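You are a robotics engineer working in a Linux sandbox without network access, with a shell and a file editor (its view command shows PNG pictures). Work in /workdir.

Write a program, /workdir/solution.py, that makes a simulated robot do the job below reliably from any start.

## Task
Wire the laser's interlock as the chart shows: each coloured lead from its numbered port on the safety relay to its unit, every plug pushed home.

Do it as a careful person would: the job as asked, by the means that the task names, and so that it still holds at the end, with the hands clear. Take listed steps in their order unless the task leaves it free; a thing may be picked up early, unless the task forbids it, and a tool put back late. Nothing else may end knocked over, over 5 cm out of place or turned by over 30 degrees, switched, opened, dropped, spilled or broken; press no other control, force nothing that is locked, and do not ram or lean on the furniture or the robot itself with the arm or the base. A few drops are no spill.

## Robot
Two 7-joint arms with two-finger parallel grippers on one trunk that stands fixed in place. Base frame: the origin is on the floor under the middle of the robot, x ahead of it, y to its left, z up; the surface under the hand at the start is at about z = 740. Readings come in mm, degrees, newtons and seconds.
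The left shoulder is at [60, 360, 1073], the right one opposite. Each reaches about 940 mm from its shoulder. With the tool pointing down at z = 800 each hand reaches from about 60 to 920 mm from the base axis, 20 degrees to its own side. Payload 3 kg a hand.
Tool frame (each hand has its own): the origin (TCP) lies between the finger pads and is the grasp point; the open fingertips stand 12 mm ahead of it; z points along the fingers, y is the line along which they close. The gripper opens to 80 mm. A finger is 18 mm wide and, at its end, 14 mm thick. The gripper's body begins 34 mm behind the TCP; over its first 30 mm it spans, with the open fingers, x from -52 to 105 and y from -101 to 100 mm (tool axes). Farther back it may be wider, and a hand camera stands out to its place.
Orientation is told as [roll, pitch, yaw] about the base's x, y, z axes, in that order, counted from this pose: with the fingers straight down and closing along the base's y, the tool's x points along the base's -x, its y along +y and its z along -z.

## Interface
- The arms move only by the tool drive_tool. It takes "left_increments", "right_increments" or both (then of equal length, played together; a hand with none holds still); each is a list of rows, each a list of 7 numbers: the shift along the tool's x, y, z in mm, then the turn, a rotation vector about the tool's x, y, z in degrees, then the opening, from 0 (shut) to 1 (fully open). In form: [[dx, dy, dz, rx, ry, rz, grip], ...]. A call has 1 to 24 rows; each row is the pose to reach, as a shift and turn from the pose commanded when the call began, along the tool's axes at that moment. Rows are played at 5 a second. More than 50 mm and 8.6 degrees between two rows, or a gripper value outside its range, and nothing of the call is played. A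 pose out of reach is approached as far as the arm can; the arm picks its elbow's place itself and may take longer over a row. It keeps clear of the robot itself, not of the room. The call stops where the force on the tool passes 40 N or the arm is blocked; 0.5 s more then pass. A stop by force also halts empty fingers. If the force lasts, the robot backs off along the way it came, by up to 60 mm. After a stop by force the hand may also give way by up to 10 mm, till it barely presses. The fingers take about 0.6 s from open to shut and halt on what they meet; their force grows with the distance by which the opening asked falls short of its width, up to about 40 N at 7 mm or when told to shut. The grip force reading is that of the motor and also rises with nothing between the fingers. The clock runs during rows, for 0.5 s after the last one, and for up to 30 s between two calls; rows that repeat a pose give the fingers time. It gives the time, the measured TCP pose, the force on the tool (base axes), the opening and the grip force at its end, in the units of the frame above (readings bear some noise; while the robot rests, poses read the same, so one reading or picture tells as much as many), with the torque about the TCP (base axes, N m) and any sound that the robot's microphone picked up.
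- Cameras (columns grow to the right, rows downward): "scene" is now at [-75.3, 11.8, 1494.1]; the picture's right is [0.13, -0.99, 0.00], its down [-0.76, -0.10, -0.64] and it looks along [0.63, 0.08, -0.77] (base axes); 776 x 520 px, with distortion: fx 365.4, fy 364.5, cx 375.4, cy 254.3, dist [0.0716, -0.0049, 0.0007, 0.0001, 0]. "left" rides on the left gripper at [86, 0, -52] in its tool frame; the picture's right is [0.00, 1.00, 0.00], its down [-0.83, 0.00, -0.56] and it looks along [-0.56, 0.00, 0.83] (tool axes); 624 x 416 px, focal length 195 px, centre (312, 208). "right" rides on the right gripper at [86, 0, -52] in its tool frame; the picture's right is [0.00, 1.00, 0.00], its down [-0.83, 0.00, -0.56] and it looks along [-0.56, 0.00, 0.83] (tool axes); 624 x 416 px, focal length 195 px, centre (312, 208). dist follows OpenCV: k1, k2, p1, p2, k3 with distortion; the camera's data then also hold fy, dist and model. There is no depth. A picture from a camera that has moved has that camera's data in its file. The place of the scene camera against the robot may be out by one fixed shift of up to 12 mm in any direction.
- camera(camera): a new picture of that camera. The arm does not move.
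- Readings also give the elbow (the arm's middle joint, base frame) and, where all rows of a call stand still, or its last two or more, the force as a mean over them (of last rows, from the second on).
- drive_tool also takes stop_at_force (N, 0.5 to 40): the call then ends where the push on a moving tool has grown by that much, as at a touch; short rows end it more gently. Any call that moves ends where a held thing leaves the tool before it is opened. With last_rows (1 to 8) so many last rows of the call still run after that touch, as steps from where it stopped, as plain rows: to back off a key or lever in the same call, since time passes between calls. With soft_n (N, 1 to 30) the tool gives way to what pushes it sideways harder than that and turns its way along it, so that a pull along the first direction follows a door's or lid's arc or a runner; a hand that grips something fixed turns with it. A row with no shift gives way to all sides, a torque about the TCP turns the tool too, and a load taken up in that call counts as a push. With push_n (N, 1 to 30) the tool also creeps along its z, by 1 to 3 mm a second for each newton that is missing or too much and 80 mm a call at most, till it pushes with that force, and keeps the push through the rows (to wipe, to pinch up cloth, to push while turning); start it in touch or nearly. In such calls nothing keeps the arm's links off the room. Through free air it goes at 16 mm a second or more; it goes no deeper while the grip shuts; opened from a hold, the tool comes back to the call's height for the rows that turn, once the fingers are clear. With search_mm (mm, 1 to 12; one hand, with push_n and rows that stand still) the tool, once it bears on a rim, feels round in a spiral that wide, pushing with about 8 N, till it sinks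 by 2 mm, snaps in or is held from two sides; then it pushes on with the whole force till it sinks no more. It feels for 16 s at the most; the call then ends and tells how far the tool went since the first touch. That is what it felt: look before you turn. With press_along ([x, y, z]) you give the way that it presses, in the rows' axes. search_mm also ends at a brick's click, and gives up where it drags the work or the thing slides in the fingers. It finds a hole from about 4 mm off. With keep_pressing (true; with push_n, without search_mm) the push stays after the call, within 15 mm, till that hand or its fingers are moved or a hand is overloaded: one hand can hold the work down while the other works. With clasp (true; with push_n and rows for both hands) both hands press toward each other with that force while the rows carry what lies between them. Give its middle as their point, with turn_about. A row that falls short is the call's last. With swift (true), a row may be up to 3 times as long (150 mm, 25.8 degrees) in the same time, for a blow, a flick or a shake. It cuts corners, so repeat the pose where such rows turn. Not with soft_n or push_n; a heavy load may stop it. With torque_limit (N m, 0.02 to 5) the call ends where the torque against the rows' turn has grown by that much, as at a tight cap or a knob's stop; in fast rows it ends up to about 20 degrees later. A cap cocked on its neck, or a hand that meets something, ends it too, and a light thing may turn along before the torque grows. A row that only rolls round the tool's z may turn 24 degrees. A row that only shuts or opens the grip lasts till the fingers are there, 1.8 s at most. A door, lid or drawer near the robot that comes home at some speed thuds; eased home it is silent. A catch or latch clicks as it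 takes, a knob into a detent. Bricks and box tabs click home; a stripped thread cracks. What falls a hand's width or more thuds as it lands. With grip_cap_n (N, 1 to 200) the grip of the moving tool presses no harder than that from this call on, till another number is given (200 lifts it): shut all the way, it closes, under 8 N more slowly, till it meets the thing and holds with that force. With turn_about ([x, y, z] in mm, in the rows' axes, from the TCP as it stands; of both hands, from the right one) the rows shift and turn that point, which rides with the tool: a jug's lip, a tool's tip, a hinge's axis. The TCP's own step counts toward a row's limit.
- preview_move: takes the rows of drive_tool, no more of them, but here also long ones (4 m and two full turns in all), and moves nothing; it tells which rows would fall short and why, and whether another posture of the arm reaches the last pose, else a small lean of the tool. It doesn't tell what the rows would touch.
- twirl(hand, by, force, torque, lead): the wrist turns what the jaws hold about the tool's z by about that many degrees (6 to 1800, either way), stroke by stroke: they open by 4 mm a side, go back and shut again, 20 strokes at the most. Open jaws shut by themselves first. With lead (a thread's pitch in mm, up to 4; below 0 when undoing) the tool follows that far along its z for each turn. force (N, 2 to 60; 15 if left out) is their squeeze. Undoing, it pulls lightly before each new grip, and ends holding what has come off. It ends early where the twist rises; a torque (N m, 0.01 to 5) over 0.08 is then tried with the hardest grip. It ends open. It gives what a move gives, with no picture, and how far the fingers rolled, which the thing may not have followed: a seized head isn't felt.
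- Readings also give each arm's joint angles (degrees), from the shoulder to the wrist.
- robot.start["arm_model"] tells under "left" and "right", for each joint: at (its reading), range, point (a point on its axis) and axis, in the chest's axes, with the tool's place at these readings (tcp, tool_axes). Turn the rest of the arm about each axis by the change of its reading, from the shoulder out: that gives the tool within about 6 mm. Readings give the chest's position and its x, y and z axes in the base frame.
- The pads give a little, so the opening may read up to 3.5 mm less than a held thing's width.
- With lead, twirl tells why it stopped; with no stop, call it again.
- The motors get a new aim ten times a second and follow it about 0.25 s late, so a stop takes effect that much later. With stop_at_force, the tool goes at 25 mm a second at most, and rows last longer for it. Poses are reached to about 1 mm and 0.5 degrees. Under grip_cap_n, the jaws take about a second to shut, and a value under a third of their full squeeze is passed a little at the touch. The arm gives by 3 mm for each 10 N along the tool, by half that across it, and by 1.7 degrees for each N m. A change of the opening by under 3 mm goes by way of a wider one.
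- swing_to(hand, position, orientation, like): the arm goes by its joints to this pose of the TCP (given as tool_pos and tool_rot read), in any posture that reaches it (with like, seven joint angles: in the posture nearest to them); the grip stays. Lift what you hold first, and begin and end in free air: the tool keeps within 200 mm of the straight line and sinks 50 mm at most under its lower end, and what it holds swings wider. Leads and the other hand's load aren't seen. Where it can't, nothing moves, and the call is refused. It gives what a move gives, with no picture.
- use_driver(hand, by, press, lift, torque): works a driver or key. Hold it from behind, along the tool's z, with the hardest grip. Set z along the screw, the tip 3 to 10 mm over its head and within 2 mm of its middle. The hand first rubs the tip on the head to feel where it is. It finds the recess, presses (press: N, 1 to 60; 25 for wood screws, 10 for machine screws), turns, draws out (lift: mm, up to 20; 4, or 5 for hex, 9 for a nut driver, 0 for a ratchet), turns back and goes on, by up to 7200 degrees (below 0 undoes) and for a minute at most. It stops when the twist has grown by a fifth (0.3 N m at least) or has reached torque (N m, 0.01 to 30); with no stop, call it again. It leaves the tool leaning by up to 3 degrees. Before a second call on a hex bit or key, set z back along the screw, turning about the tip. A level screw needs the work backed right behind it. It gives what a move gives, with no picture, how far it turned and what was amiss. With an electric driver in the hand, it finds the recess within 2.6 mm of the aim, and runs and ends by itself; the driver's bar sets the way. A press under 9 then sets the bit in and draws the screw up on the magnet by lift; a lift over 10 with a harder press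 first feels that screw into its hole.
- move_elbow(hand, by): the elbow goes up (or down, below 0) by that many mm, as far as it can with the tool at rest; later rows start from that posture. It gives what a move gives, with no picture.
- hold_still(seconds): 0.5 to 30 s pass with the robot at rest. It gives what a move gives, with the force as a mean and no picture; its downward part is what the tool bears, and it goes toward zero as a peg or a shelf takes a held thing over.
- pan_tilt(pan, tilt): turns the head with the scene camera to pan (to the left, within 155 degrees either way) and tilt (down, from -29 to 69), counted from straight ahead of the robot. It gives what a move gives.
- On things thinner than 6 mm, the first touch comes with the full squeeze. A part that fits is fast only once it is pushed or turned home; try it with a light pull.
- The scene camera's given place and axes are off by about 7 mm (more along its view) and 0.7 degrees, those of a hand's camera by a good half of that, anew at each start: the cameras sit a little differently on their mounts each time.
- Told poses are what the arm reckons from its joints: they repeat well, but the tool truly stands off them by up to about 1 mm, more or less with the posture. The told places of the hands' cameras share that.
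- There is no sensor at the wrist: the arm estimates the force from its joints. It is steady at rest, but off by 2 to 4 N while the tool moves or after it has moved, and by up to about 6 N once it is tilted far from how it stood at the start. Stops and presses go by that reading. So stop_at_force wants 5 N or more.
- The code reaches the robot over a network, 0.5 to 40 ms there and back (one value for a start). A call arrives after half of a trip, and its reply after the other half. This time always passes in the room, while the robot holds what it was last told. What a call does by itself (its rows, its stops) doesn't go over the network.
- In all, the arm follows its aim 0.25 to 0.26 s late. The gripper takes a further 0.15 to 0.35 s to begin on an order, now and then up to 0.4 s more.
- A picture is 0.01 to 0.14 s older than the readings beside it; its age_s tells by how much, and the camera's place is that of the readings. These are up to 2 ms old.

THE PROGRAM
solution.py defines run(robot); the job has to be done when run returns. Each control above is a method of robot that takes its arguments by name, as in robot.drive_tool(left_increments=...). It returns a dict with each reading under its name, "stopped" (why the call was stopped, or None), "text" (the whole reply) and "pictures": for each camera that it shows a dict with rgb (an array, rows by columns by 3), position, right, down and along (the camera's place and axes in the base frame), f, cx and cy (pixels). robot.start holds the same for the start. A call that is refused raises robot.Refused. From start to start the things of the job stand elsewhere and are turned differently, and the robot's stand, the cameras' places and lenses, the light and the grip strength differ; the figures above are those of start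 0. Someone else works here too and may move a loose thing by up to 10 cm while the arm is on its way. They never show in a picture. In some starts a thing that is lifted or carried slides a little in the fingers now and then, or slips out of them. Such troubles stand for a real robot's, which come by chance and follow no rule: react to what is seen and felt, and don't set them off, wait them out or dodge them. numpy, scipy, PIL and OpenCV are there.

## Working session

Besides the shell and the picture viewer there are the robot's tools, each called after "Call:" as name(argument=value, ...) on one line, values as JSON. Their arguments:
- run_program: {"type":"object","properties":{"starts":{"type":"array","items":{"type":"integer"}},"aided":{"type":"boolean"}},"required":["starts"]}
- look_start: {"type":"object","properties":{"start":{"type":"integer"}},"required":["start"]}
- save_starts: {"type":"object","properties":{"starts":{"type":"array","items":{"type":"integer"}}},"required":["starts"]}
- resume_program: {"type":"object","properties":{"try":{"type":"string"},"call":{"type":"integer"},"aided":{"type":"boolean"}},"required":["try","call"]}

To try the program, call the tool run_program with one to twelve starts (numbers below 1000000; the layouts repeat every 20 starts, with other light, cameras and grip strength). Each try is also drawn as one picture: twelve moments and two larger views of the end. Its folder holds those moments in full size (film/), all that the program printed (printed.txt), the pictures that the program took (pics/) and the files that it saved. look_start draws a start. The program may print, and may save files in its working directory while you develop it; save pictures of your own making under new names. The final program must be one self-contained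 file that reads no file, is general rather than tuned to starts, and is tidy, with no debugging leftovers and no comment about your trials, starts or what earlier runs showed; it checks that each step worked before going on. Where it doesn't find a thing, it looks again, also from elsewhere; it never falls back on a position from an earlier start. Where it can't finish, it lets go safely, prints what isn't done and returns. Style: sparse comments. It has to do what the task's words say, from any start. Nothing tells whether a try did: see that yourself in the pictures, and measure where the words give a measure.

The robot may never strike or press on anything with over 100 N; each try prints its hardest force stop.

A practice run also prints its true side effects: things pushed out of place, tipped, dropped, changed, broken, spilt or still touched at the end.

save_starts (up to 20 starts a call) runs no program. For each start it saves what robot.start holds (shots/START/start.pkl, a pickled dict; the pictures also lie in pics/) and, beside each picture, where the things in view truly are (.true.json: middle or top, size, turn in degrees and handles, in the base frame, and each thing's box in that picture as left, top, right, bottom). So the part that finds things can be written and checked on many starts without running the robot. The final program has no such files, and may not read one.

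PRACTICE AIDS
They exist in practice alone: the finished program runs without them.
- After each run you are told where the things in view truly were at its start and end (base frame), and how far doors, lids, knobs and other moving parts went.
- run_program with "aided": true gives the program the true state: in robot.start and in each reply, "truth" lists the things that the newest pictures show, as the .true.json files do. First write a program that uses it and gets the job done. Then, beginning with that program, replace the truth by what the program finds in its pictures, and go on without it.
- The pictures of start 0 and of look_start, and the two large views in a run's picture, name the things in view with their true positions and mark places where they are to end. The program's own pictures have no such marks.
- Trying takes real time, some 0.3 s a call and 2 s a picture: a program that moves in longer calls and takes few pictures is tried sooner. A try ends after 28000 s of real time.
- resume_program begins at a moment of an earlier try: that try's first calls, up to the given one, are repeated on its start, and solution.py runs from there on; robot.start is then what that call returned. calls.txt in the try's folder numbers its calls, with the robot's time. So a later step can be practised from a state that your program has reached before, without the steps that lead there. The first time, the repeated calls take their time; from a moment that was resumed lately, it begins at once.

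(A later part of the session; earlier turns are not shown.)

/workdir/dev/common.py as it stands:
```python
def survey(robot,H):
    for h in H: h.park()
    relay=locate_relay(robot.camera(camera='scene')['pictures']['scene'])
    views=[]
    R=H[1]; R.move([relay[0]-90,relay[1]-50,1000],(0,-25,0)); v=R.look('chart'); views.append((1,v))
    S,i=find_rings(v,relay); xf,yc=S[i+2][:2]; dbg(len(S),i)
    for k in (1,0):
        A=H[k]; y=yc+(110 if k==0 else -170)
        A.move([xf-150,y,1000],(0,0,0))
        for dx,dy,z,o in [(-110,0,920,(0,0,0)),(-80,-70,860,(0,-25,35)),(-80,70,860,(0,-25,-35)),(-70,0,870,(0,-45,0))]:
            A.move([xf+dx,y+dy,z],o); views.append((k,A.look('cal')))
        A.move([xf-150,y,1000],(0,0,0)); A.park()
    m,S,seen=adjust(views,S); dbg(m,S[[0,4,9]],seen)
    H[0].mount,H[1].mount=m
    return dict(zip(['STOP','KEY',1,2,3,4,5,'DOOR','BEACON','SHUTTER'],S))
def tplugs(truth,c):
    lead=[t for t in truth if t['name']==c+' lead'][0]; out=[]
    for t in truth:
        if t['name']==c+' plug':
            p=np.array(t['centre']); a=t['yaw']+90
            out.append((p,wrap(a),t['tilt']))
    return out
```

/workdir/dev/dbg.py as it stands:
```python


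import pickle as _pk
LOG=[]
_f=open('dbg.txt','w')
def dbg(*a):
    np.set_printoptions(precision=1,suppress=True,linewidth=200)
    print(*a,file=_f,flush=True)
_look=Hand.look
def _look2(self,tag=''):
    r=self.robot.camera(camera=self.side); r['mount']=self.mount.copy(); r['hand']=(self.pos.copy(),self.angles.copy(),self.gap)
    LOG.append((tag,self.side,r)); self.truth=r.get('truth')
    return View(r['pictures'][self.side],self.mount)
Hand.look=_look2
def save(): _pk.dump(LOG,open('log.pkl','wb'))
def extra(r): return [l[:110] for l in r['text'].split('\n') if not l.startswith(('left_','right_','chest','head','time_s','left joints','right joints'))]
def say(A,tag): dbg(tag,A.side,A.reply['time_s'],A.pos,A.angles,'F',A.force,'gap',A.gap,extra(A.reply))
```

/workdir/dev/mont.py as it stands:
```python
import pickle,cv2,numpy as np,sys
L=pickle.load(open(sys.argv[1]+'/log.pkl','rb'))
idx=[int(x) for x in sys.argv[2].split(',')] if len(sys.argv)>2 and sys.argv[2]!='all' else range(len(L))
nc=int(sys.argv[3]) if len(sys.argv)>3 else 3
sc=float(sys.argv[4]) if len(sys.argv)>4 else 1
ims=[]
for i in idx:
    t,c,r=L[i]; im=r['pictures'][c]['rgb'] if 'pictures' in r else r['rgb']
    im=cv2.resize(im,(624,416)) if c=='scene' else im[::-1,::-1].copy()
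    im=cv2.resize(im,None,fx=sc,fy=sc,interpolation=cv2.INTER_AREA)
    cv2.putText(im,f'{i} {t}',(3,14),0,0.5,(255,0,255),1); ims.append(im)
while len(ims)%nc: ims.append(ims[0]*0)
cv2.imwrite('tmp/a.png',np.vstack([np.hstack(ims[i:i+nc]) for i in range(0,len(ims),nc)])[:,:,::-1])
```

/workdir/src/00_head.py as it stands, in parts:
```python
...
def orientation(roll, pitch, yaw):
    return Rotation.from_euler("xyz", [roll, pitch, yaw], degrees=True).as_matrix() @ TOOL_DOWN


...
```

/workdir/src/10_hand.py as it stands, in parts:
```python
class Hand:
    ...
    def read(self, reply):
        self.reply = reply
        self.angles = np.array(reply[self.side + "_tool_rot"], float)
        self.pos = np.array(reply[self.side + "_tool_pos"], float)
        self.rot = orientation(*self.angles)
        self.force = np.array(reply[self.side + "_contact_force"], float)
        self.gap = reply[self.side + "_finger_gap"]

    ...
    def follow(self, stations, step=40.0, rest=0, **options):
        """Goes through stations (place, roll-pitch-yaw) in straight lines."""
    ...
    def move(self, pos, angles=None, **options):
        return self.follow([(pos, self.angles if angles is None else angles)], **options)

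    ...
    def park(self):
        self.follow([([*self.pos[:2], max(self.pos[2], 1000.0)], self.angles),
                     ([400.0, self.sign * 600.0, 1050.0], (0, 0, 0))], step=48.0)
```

```bash
cd /workdir; cut -c1-170 runs/007_start0/dbg.txt; python3 dev/mont.py runs/007_start0 0,2,4,5,6,8,10,12 4 0.7
```

```text
grip right 12.1 [ 587.9 -164.5  755.7] [  0.1 -24.9  -3.2] F [-1.4 -1.9  0.3] gap 13.5 []
850 [ 539.4 -200.   849.2] [-1.5 -0.9  0.1] [([544.0, -200.0, 841.0], -90.0, 90), ([585.0, -289.0, 747.0], -93.0, 90)]
950 [ 541.4 -199.5  951.1] [-1.6 -1.6  0.2] [([546.0, -199.0, 943.0], -90.0, 90), ([584.0, -292.0, 747.0], -104.0, 90)]
1050 [ 539.3 -200.8 1049.6] [-1.4 -1.7  0.8] [([544.0, -200.0, 1041.0], -90.0, 90), ([540.0, -274.0, 756.0], 134.0, 63)]
1100 [ 539.9 -200.2 1100.3] [-1.1 -0.8 -0.8] [([545.0, -200.0, 1092.0], -90.0, 90), ([440.0, -212.0, 767.0], 147.0, 24)]
1150 [ 539.8 -199.1 1149.7] [-1.3 -0.2  0.4] [([545.0, -199.0, 1141.0], -90.0, 90), ([467.0, -207.0, 775.0], 104.0, 6)]
lay [ 559.6 -420.4 1090.3] [([565.0, -420.0, 1082.0], -90.0, 90), ([466.0, -412.0, 766.0], 102.0, 31)]
lay [ 559.8 -409.5 1050.1] [([565.0, -409.0, 1042.0], -90.0, 90), ([459.0, -410.0, 761.0], 121.0, 48)]
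lay [ 559.8 -379.8 1000.9] [([565.0, -380.0, 992.0], -90.0, 90), ([470.0, -422.0, 752.0], 148.0, 74)]
lay [ 560.2 -330.3  929.4] [([565.0, -330.0, 921.0], -90.0, 90), ([495.0, -460.0, 747.0], -142.0, 90)]
lay [ 559.5 -269.2  850.5] [([565.0, -269.0, 842.0], -90.0, 90), ([498.0, -457.0, 747.0], -142.0, 90)]
lay [ 590.1 -215.3  820.3] [([595.0, -215.0, 812.0], -90.0, 90), ([501.0, -455.0, 747.0], -143.0, 90)]
in 0 [-35.2   0.1   9.6] [-2.1 -0.2  0.3] []
in 1 [-34.3   0.1   9.3] [-1.6 -0.5  0.3] []
in 2 [-33.4   0.1   9.1] [-2.2 -1.5 -0.6] []
in 3 [-32.6   0.    8.8] [-2.4 -2.9 -3. ] []
in 4 [-31.9   0.    8.9] [-3.6 -2.6 -2.2] []
in 5 [-31.2   0.    8.7] [-4.  -2.8 -2.2] []
in 6 [-30.1  -0.1   8.9] [-6.  -3.1 -2. ] []
in 7 [-28.9  -0.2   9. ] [-5.  -2.4 -2.1] []
in 8 [-28.4  -0.3   9. ] [-5.8 -2.5 -1.9] []
in 9 [-27.7  -0.1   8.8] [-6.8 -2.9 -1.6] []
in 10 [-27.3  -0.1   8.8] [-8.2 -3.  -1.7] []
in 11 [-26.5  -0.2   9. ] [-10.8  -3.4  -1.9] []
in 12 [-26.2  -0.2   9. ] [-12.1  -3.3  -1.9] []
in 13 [-25.5   0.1   8.8] [-14.2  -3.9  -1.8] []
in 14 [-23.9  -0.1   8.8] [-11.6  -3.8  -2.7] []
in 15 [-23.4  -0.1   8.8] [-11.9  -3.6  -2.5] ['heard: snap']
in 16 [-22.3   0.1   8.8] [-11.4  -3.4  -2.2] []
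in 17 [-21.6  -0.1   8.9] [-13.2  -4.1  -1.9] []
in 18 [-21.6  -0.1   8.9] [-15.3  -2.6  -2. ] []
in 19 [-21.6  -0.1   8.9] [-18.4  -3.6  -1.5] []
in 20 [-21.6  -0.1   8.9] [-21.4  -4.5  -0.9] []
in 21 [-21.6  -0.1   9. ] [-24.2  -5.6  -0.5] []
home [ 624.4 -215.2  789. ] [([629.0, -215.0, 780.0], 0.0, 89), ([503.0, -453.0, 747.0], -58.0, 90)]
out 0 [-21.6  -0.1   8.9] [-21.2  -4.7  -1.1] []
out 1 [-21.6  -0.1   8.9] [-18.3  -3.6  -1.5] []
out 2 [-21.6  -0.1   8.9] [-15.1  -2.9  -1.8] []
out 3 [-21.6  -0.1   8.9] [-12.3  -3.9  -1.6] []
out 4 [-21.6  -0.1   8.8] [-9.3 -3.  -2.1] []
out 5 [-21.6  -0.1   8.8] [-6.2 -2.  -2.6] []
out 6 [-21.6  -0.1   8.8] [-2.8 -0.8 -2.6] []
out 7 [-21.6  -0.2   8.8] [ 0.9  0.4 -2.5] []
out 8 [-21.7  -0.2   8.8] [ 4.   1.3 -2.6] []
out 9 [-21.7  -0.2   8.7] [ 6.6  0.2 -2.9] []
out 10 [-22.7  -0.1   8.8] [ 7.2  1.  -2.9] []
out 11 [-23.2  -0.2   8.6] [ 7.6  0.9 -2.9] []
out 12 [-24.2  -0.1   8.8] [ 7.8  0.8 -3.1] []
out 13 [-25.    0.    8.7] [ 7.5  0.1 -3. ] []
out 14 [-28.3  -0.1   8.8] [ 1.4 -0.4 -2.9] []
out 15 [-29.6  -0.3   9. ] [ 1.6 -0.6 -2.1] []
down [ 560.2 -300.2  850.1] [([564.0, -298.0, 748.0], -9.0, 88), ([503.0, -451.0, 747.0], -37.0, 90)]
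```

View /workdir/tmp/a.png

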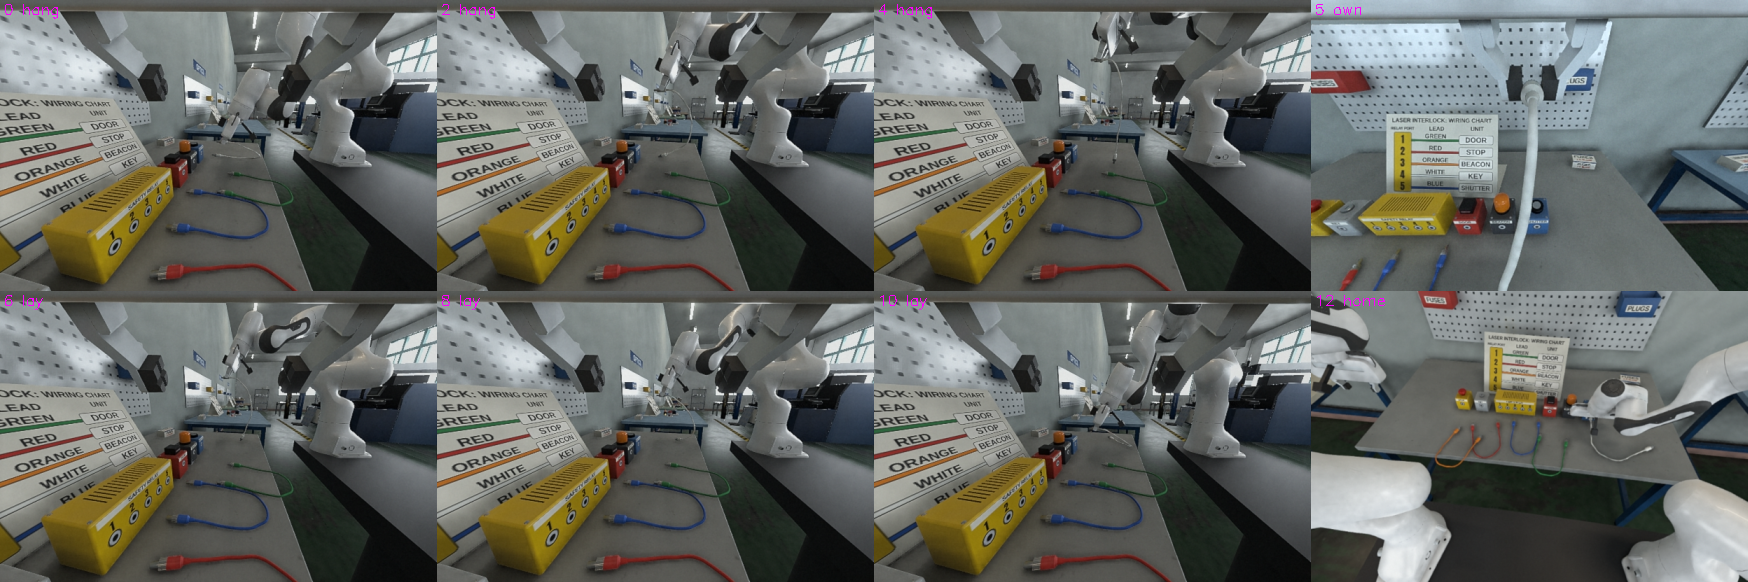

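```bash
cd /workdir; tail -7 runs/007_start0/calls.txt; python3 -c "
import cv2
a=cv2.imread('runs/007_start0/film.png'); cv2.imwrite('tmp/a.png',a[600:])"
```

```text
72 82.8 s drive_tool
73 84.2 s drive_tool
74 85.9 s drive_tool
75 87.0 s drive_tool
76 87.1 s camera
77 90.2 s drive_tool
78 91.2 s drive_tool
```

View /workdir/tmp/a.png

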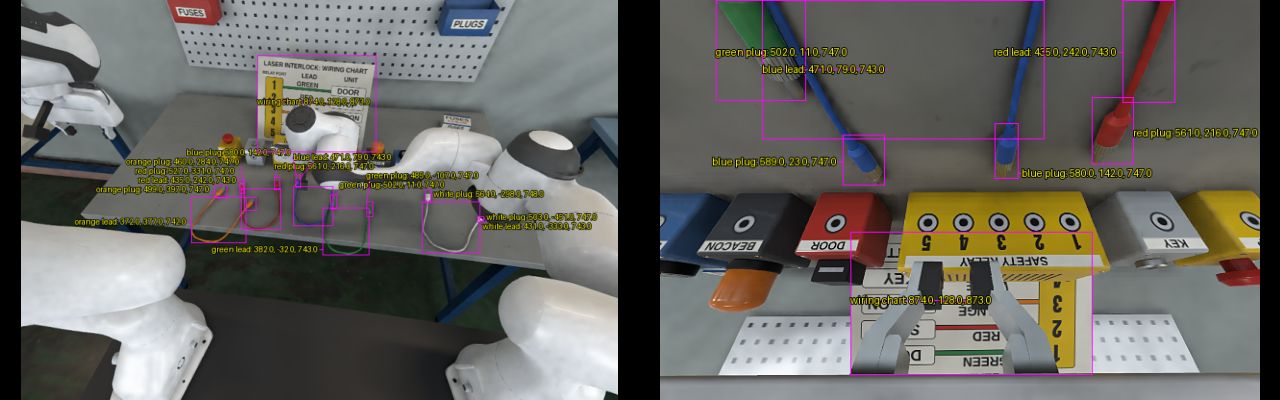

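```bash
cd /workdir; cat > dev/exp3.py <<'EOF'
def run(robot):
  try:
    H=[Hand(robot,'left'),Hand(robot,'right')]; L,R=H
    xf,y3=646.,144.
    R.opening=15
    od=robot.drive_tool
    def dt(**k):
        r=od(**k); dbg(len(k['right_increments']),r['time_s'],r['right_tool_pos'],r['right_tool_rot'],r['right_joint angles'],r['right_elbow'],[l[:250] for l in r['text'].split('\n') if not l.startswith(('left','right','chest','head','time_s'))]); return r
    robot.drive_tool=dt
    for a in (0,15,30,45,60,90,-30,-60,-90):
        x0=xf-60-min(abs(a),70); R.follow([([x0-20,y3,850],(0,-25,a)),([x0-10,y3,766],(0,-25,a)),([x0,y3,766],(0,-25,a))])
        if np.linalg.norm(R.pos-[x0,y3,766])>5: R.move([x0-10,y3,800],(0,-25,a));R.move([x0,y3,766],(0,-25,a))
        R.move([xf,y3,766],step=3,stop_at_force=8); dbg('probe',a,xf-R.pos[0],R.force); R.move([x0-20,y3,790])
    R.park()
  finally: save()
EOF
cat src/00_head.py src/10_hand.py src/20_panel.py dev/dbg.py dev/common.py dev/exp3.py > solution.py
```

```text
(no output)
```

Call:
resume_program(try="007_start0", call=75)

```text
start 0: the program crashed; ended at 92 s after 5 calls; force stops 0; side effects: none; picture: runs/008_start0/film.png
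truly, at the start (base frame, mm): green lead middle [382.0, -32.0, 743.0]; green plug middle [502.0, 11.0, 747.0], turned -98.0 degrees; green plug middle [485.0, -107.0, 747.0], turned -98.0 degrees; red lead middle [435.0, 242.0, 743.0]; red plug middle [527.0, 331.0, 747.0], turned -74.0 degrees; red plug middle [561.0, 216.0, 747.0], turned -74.0 degrees; orange lead middle [372.0, 377.0, 742.0]; orange plug middle [499.0, 397.0, 747.0], turned -109.0 degrees; orange plug middle [460.0, 284.0, 747.0], turned -109.0 degrees; white lead middle [476.0, -218.0, 743.0]; white plug middle [593.0, -165.0, 747.0], turned -93.0 degrees; white plug middle [586.0, -285.0, 747.0], turned -93.0 degrees; blue lead middle [471.0, 79.0, 743.0]; blue plug middle [580.0, 142.0, 747.0], turned -86.0 degrees; blue plug middle [589.0, 23.0, 747.0], turned -86.0 degrees
truly, at the end (base frame, mm): green lead middle [382.0, -32.0, 743.0]; green plug middle [502.0, 11.0, 747.0], turned -98.0 degrees; green plug middle [485.0, -107.0, 747.0], turned -98.0 degrees; red lead middle [435.0, 242.0, 743.0]; red plug middle [527.0, 331.0, 747.0], turned -74.0 degrees; red plug middle [561.0, 216.0, 747.0], turned -74.0 degrees; orange lead middle [372.0, 377.0, 742.0]; orange plug middle [499.0, 397.0, 747.0], turned -109.0 degrees; orange plug middle [460.0, 284.0, 747.0], turned -109.0 degrees; white lead middle [431.0, -333.0, 743.0]; white plug middle [564.0, -298.0, 748.0], turned -99.0 degrees; white plug middle [503.0, -451.0, 747.0], turned -127.0 degrees; blue lead middle [471.0, 79.0, 743.0]; blue plug middle [580.0, 142.0, 747.0], turned -86.0 degrees; blue plug middle [589.0, 23.0, 747.0], turned -86.0 degrees; wiring chart middle [874.0, 128.0, 873.0], turned -93.0 degrees
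Traceback (most recent call last):
  File "solution.py", line 279, in run
    R.move([xf,y3,766],step=3,stop_at_force=8); dbg('probe',a,xf-R.pos[0],R.force); R.move([x0-20,y3,790])
    ~~~~~~^^^^^^^^^^^^^^^^^^^^^^^^^^^^^^^^^^^^
  File "solution.py", line 112, in move
    return self.follow([(pos, self.angles if angles is None else angles)], **options)
           ~~~~~~~~~~~^^^^^^^^^^^^^^^^^^^^^^^^^^^^^^^^^^^^^^^^^^^^^^^^^^^^^^^^^^^^^^^
  File "solution.py", line 109, in follow
    return self.drive(poses + poses[-1:] * rest, **options)
           ~~~~~~~~~~^^^^^^^^^^^^^^^^^^^^^^^^^^^^^^^^^^^^^^
  File "solution.py", line 95, in drive
    self.read(self.robot.drive_tool(**{self.side + "_increments": np.array(rows).tolist()}, **options))
              ~~~~~~~~~~~~~~~~~~~~~^^^^^^^^^^^^^^^^^^^^^^^^^^^^^^^^^^^^^^^^^^^^^^^^^^^^^^^^^^^^^^^^^^^
  File "solution.py", line 274, in dt
    r=od(**k); dbg(len(k['right_increments']),r['time_s'],r['right_tool_pos'],r['right_tool_rot'],r['right_joint angles'],r['right_elbow'],[l[:250] for l in r['text'].split('\n') if not l.startswith(('left','right','chest','head','time_s'))]); return r
Refused: row 1 steps farther than a row can; nothing moved
```

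```bash
cd /workdir; d=$(ls -d runs/008*); head -5 $d/dbg.txt | cut -c1-520; grep probe $d/dbg.txt
```

```text
16 90.0 [564.4, 102.3, 850.9] [0.3, -24.9, 0.0] [163.6, -98.7, -89.0, 105.3, -123.0, 92.0, 87.4] [383.0, -369.1, 1026.8] []
2 90.8 [564.6, 102.0, 850.7] [0.3, -25.2, 0.0] [163.6, -98.6, -89.2, 105.5, -123.4, 92.0, 87.6] [383.0, -369.1, 1026.8] []
3 91.5 [564.6, 102.1, 849.8] [0.4, -25.3, 0.0] [163.5, -98.7, -89.3, 105.5, -123.4, 91.8, 87.6] [383.0, -368.9, 1026.0] []
24 92.5 [566.8, 102.4, 848.9] [0.4, -25.3, 0.0] [163.7, -98.7, -89.3, 105.1, -123.5, 91.6, 87.4] [383.0, -368.9, 1026.0] []
```

```bash
cd /workdir; cat > dev/exp4.py <<'EOF'
def run(robot):
  try:
    H=[Hand(robot,'left'),Hand(robot,'right')]; L,R=H
    xf,y3=646.,144.
    def j(tag,A=R): dbg(tag,A.reply['time_s'],A.pos.round(),A.angles.round(),np.round(A.reply[A.side+'_joint angles']).astype(int),np.round(A.reply[A.side+'_elbow']).astype(int),extra(A.reply))
    for h in H: h.park(); j('park',h)
    T=(0,-25,0)
    def seq():
        for p in ([588,-165,836],[588,-165,790],[540,-200,950],[540,-200,1050],[540,-200,1150],[560,-420,1150],[560,-380,1000],[560,-270,850],[600,-215,800],[560,-300,850],[566,0,850],[566,144,850]):
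            R.move(p,T); j('seq')
    seq()
    r=robot.move_elbow(hand='right',by=300); R.read(r); j('elbow')
    try:
        R.read(robot.swing_to(hand='right',position=[566,0,900],orientation=[0,-25,0],like=[40,15,0,120,0,90,40])); j('swing')
    except robot.Refused as e: dbg(e)
    for p in ([540,0,1150],[540,200,1150],[540,200,850],[600,144,850]):
        R.move(p,T); j('seq2')
    dbg(robot.preview_move(right_increments=[[-300,0,0,0,0,0,1],[-300,0,200,0,0,0,1]]))
    R.opening=15
    for a in (0,15,30,45,60,90,-30,-60,-90):
        x0=xf-60-min(abs(a),70); R.follow([([x0-20,y3,850],(0,-25,a)),([x0-10,y3,768],(0,-25,a)),([x0,y3,768],(0,-25,a))])
        if np.linalg.norm(R.pos-[x0,y3,768])>5: j('short'); continue
        R.move([xf,y3,768],step=3,stop_at_force=8); dbg('probe',a,round(xf-R.pos[0],1),np.round(R.reply['right_joint angles']).astype(int)); R.move([x0-20,y3,800])
    R.park()
  finally: save()
EOF
cat src/00_head.py src/10_hand.py src/20_panel.py dev/dbg.py dev/common.py dev/exp4.py > solution.py
```

```text
(no output)
```

Call:
run_program(starts=[0])

```text
start 0: the program ran to its end; ended at 106 s after 49 calls; force stops 0; side effects: none; picture: runs/009_start0/film.png
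truly, at the start (base frame, mm): green lead middle [382.0, -32.0, 743.0]; green plug middle [502.0, 11.0, 747.0], turned -98.0 degrees; green plug middle [485.0, -107.0, 747.0], turned -98.0 degrees; red lead middle [435.0, 242.0, 743.0]; red plug middle [527.0, 331.0, 747.0], turned -74.0 degrees; red plug middle [561.0, 216.0, 747.0], turned -74.0 degrees; orange lead middle [372.0, 377.0, 742.0]; orange plug middle [499.0, 397.0, 747.0], turned -109.0 degrees; orange plug middle [460.0, 284.0, 747.0], turned -109.0 degrees; white lead middle [476.0, -218.0, 743.0]; white plug middle [593.0, -165.0, 747.0], turned -93.0 degrees; white plug middle [586.0, -285.0, 747.0], turned -93.0 degrees; blue lead middle [471.0, 79.0, 743.0]; blue plug middle [580.0, 142.0, 747.0], turned -86.0 degrees; blue plug middle [589.0, 23.0, 747.0], turned -86.0 degrees
truly, at the end (base frame, mm): green lead middle [382.0, -32.0, 743.0]; green plug middle [502.0, 11.0, 747.0], turned -98.0 degrees; green plug middle [485.0, -107.0, 747.0], turned -98.0 degrees; red lead middle [435.0, 242.0, 743.0]; red plug middle [527.0, 331.0, 747.0], turned -74.0 degrees; red plug middle [561.0, 216.0, 747.0], turned -74.0 degrees; orange lead middle [372.0, 377.0, 742.0]; orange plug middle [499.0, 397.0, 747.0], turned -109.0 degrees; orange plug middle [460.0, 284.0, 747.0], turned -109.0 degrees; white lead middle [476.0, -218.0, 743.0]; white plug middle [593.0, -165.0, 747.0], turned -93.0 degrees; white plug middle [586.0, -285.0, 747.0], turned -93.0 degrees; blue lead middle [473.0, 80.0, 743.0]; blue plug middle [584.0, 145.0, 747.0], turned -84.0 degrees; blue plug middle [589.0, 23.0, 747.0], turned -86.0 degrees
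```

```bash
cd /workdir; d=$(ls -d runs/009*); cut -c1-700 $d/dbg.txt
```

```text
park 1.9 [ 400.  600. 1050.] [-0. -0. -0.] [-13 -23 -22 144 -10  58 -28] [   2  378 1394] []
park 5.2 [ 400. -599. 1050.] [0. 0. 0.] [  5 -28 -38 144 -19  60 -20] [ -23 -420 1383] []
seq 8.4 [ 588. -166.  836.] [ -0. -25.  -0.] [ 47  26 -26 138 -13  -4  38] [ 226 -237 1325] []
seq 9.3 [ 589. -165.  789.] [  0. -26.   0.] [ 44  34 -24 136 -12 -11  39] [ 254 -217 1293] []
seq 10.8 [ 540. -198.  951.] [ -0. -25.   0.] [ 78  -3 -63 148 -42  13  54] [ 137 -354 1390] []
seq 12.0 [ 540. -201. 1050.] [ -0. -25.   0.] [ 74 -23 -54 143 -48  36  54] [ 101 -455 1383] []
seq 13.1 [ 539. -200. 1150.] [ -0. -25.   0.] [ 73 -32 -46 135 -44  52  50] [  82 -491 1372] []
seq 14.8 [ 559. -420. 1149.] [  0. -25.  -0.] [ 61 -47 -58 135 -50  55  28] [  23 -568 1322] []
seq 16.2 [ 559. -380. 1001.] [  0. -25.  -0.] [ 70 -33 -76 146 -63  30  42] [  81 -533 1349] []
seq 17.9 [ 560. -270.  848.] [ -0. -25.   0.] [ 124  -31 -122  138  -98   23   85] [ 231 -488 1320] []
seq 19.0 [ 599. -215.  800.] [ -0. -25.   0.] [ 138  -45 -128  127 -103   31   90] [ 296 -485 1261] []
seq 20.3 [ 560. -300.  850.] [  0. -25.   0.] [ 121  -30 -124  139  -99   20   83] [ 221 -493 1324] []
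seq 22.5 [566.  -0. 850.] [ -0. -25.   0.] [ 157  -54 -115  118  -94   54   96] [ 342 -399 1233] []
seq 23.8 [566. 101. 851.] [  0. -25.  -0.] [ 164  -99  -89  105 -123   92   87] [ 383 -368 1027] ['right hand out of reach, approached as far as the arm can: row 3 (row 3: joint 1, 2 at its end (1 is at the sh']
elbow 24.7 [566. 101. 851.] [  0. -25.  -0.] [ 164  -97  -90  105 -122   91   88] [ 384 -368 1035] ['right hand out of reach, approached as far as the arm can: row 1']
swing 30.8 [567.  -0. 900.] [ -0. -25.   0.] [  7  24  29 121 -60  29  83] [ 249 -297 1332] []
seq2 32.7 [ 539.   -0. 1150.] [  0. -25.   0.] [  0  -4  39 118 -17  48  49] [  99 -308 1393] []
seq2 34.5 [ 541.  200. 1150.] [ -0. -25.  -0.] [ 23  31  42  76 -44  71  71] [ 235 -225 1313] []
seq2 36.6 [541. 200. 850.] [ -0. -25.   0.] [ 29  48  29  89 -62  45  91] [ 290 -189 1229] []
seq2 37.8 [600. 144. 849.] [  0. -25.   0.] [ 21  48  30  91 -63  41  86] [ 310 -222 1231] []
{'stopped': None, 'text': 'right hand would fall short: row 1, 2 (row 1: the arm is stretched; short by 111.0 mm and 0.0 degrees; no clear posture reaches the last pose from here)', 'right hand would fall short': 'row 1, 2 (row 1: the arm is stretched; short by 111.0 mm and 0.0 degrees; no clear posture reaches the last pose from here)', 'pictures': {}}
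probe 0 18.8 [ 24  60  25  81 -66  39  86]
probe 15 23.8 [ 21  59  26  84 -68  31  74]
probe 30 46.5 [ 17  58  28  90 -70  24  61]
probe 45 67.3 [ 13  58  31  94 -69  20  45]
probe 60 85.1 [  8  60  37  97 -66  18  24]
probe 90 101.2 [ -3  68  50  97 -57  27 -20]
probe -30 46.0 [ 35  58  16  77 -52  50 109]
probe -60 83.9 [ 70  63 -29  74   3  57 112]
probe -90 102.7 [ 85  95 -82  57  67  92 119]
```

```bash
cd /workdir; cat > dev/t_ik.py <<'EOF'
import pickle,numpy as np,time
exec(open('src/00_head.py').read())
st=pickle.load(open('shots/0/start.pkl','rb')); m=st['arm_model']['right']; chest=np.array(st['chest position'])
P=np.array(m['point'])+chest; A=np.array(m['axis']); A/=np.linalg.norm(A,axis=1)[:,None]; at=np.array(m['at']); T0=np.array(m['tcp'])+chest; R0=np.array(m['tool_axes']).T
def fk(q):
    Rs=Rotation.from_rotvec(A*np.radians(q-at)[:,None]).as_matrix()
    R=np.eye(3);t=np.zeros(3);ax=[];pt=[]
    for i in range(7):
        ax.append(R@A[i]);pt.append(R@P[i]+t)
        t=R@(P[i]-Rs[i]@P[i])+t;R=R@Rs[i]
    p=R@T0+t;ax=np.array(ax);pt=np.array(pt)
    return p,R@R0,np.vstack([np.cross(ax,p-pt).T/1000,ax.T]),pt[3]
def track(q,p1,R1,W,lam,k=0,qn=None):
    p0,Ra,_,_=fk(q);n=int(np.linalg.norm(p1-p0)/20)+1;rv=Rotation.from_matrix(R1@Ra.T).as_rotvec()
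    for s in np.arange(1,n+1)/n:
      for it in range(3):
        p,R,J,_=fk(q);e=np.r_[(p0+s*(p1-p0)-p)/1000,Rotation.from_matrix(Rotation.from_rotvec(rv*s).as_matrix()@Ra@R.T).as_rotvec()]
        Jp=(W[:,None]*J.T)@np.linalg.inv((J*W)@J.T+lam*np.eye(6))
        q=q+np.degrees(Jp@e)
        if k: q=q+k*(np.eye(7)-Jp@J)@(qn-q)
    return q
log=[([400,-599,1050],[5,-28,-38,144,-19,60,-20]),([588,-165,836],[47,26,-26,138,-13,-4,38]),([588,-165,790],[44,34,-24,136,-12,-11,39]),([540,-200,950],[78,-3,-63,148,-42,13,54]),([540,-200,1050],[74,-23,-54,143,-48,36,54]),([540,-200,1150],[73,-32,-46,135,-44,52,50]),([560,-420,1150],[61,-47,-58,135,-50,55,28]),([560,-380,1000],[70,-33,-76,146,-63,30,42]),([560,-270,850],[124,-31,-122,138,-98,23,85]),([600,-215,800],[138,-45,-128,127,-103,31,90]),([560,-300,850],[121,-30,-124,139,-99,20,83]),([566,0,850],[157,-54,-115,118,-94,54,96]),
None,([567,0,900],[7,24,29,121,-60,29,83]),([540,0,1150],[0,-4,39,118,-17,48,49]),([540,200,1150],[23,31,42,76,-44,71,71]),([540,200,850],[29,48,29,89,-62,45,91]),([600,144,850],[21,48,30,91,-63,41,86])]
np.set_printoptions(precision=0,suppress=True)
for a,b in zip(log,log[1:]):
    if a is None or b is None: continue
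    q=track(np.array(a[1],float),np.array(b[0],float),orientation(0,-25,0),np.ones(7),1e-5)
    print(b[0],np.array(b[1]),q,q-b[1])
EOF
python3 dev/t_ik.py
```

```text
[588, -165, 836] [ 47  26 -26 138 -13  -4  38] [ 46.  26. -27. 138. -16.  -4.  41.] [-1. -0. -1. -0. -3. -0.  3.]
[588, -165, 790] [ 44  34 -24 136 -12 -11  39] [ 45.  34. -24. 136. -12. -10.  39.] [ 1. -0. -0. -0.  0.  1.  0.]
[540, -200, 950] [ 78  -3 -63 148 -42  13  54] [ 83.  -3. -68. 147. -43.  13.  55.] [ 5.  0. -5. -1. -1. -0.  1.]
[540, -200, 1050] [ 74 -23 -54 143 -48  36  54] [ 74. -23. -54. 143. -49.  36.  55.] [-0. -0.  0. -0. -1. -0.  1.]
[540, -200, 1150] [ 73 -32 -46 135 -44  52  50] [ 73. -32. -46. 134. -44.  52.  50.] [ 0.  0. -0. -1.  0.  0. -0.]
[560, -420, 1150] [ 61 -47 -58 135 -50  55  28] [ 61. -46. -58. 135. -50.  55.  28.] [-0.  1.  0. -0. -0.  0.  0.]
[560, -380, 1000] [ 70 -33 -76 146 -63  30  42] [ 70. -33. -76. 145. -63.  31.  41.] [-0.  0. -0. -1.  0.  1. -1.]
[560, -270, 850] [ 124  -31 -122  138  -98   23   85] [ 126.  -30. -124.  138.  -98.   21.   86.] [ 2.  1. -2.  0.  0. -2.  1.]
[600, -215, 800] [ 138  -45 -128  127 -103   31   90] [ 138.  -45. -128.  127. -104.   32.   90.] [-0. -0.  0.  0. -1.  1. -0.]
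[560, -300, 850] [ 121  -30 -124  139  -99   20   83] [ 121.  -30. -124.  139.  -99.   20.   83.] [ 0.  0.  0. -0.  0. -0. -0.]
[566, 0, 850] [ 157  -54 -115  118  -94   54   96] [ 161.  -47. -121.  117.  -89.   47.   96.] [ 4.  7. -6. -1.  5. -7.  0.]
[540, 0, 1150] [  0  -4  39 118 -17  48  49] [ -2.  -4.  41. 117. -18.  48.  49.] [-2. -0.  2. -1. -1. -0.  0.]
[540, 200, 1150] [ 23  31  42  76 -44  71  71] [ 24.  30.  42.  77. -44.  71.  71.] [ 1. -1. -0.  1.  0. -0. -0.]
[540, 200, 850] [ 29  48  29  89 -62  45  91] [ 28.  49.  30.  89. -63.  46.  91.] [-1.  1.  1.  0. -1.  1.  0.]
[600, 144, 850] [ 21  48  30  91 -63  41  86] [ 22.  48.  28.  91. -61.  41.  85.] [ 1. -0. -2. -0.  2.  0. -1.]
```

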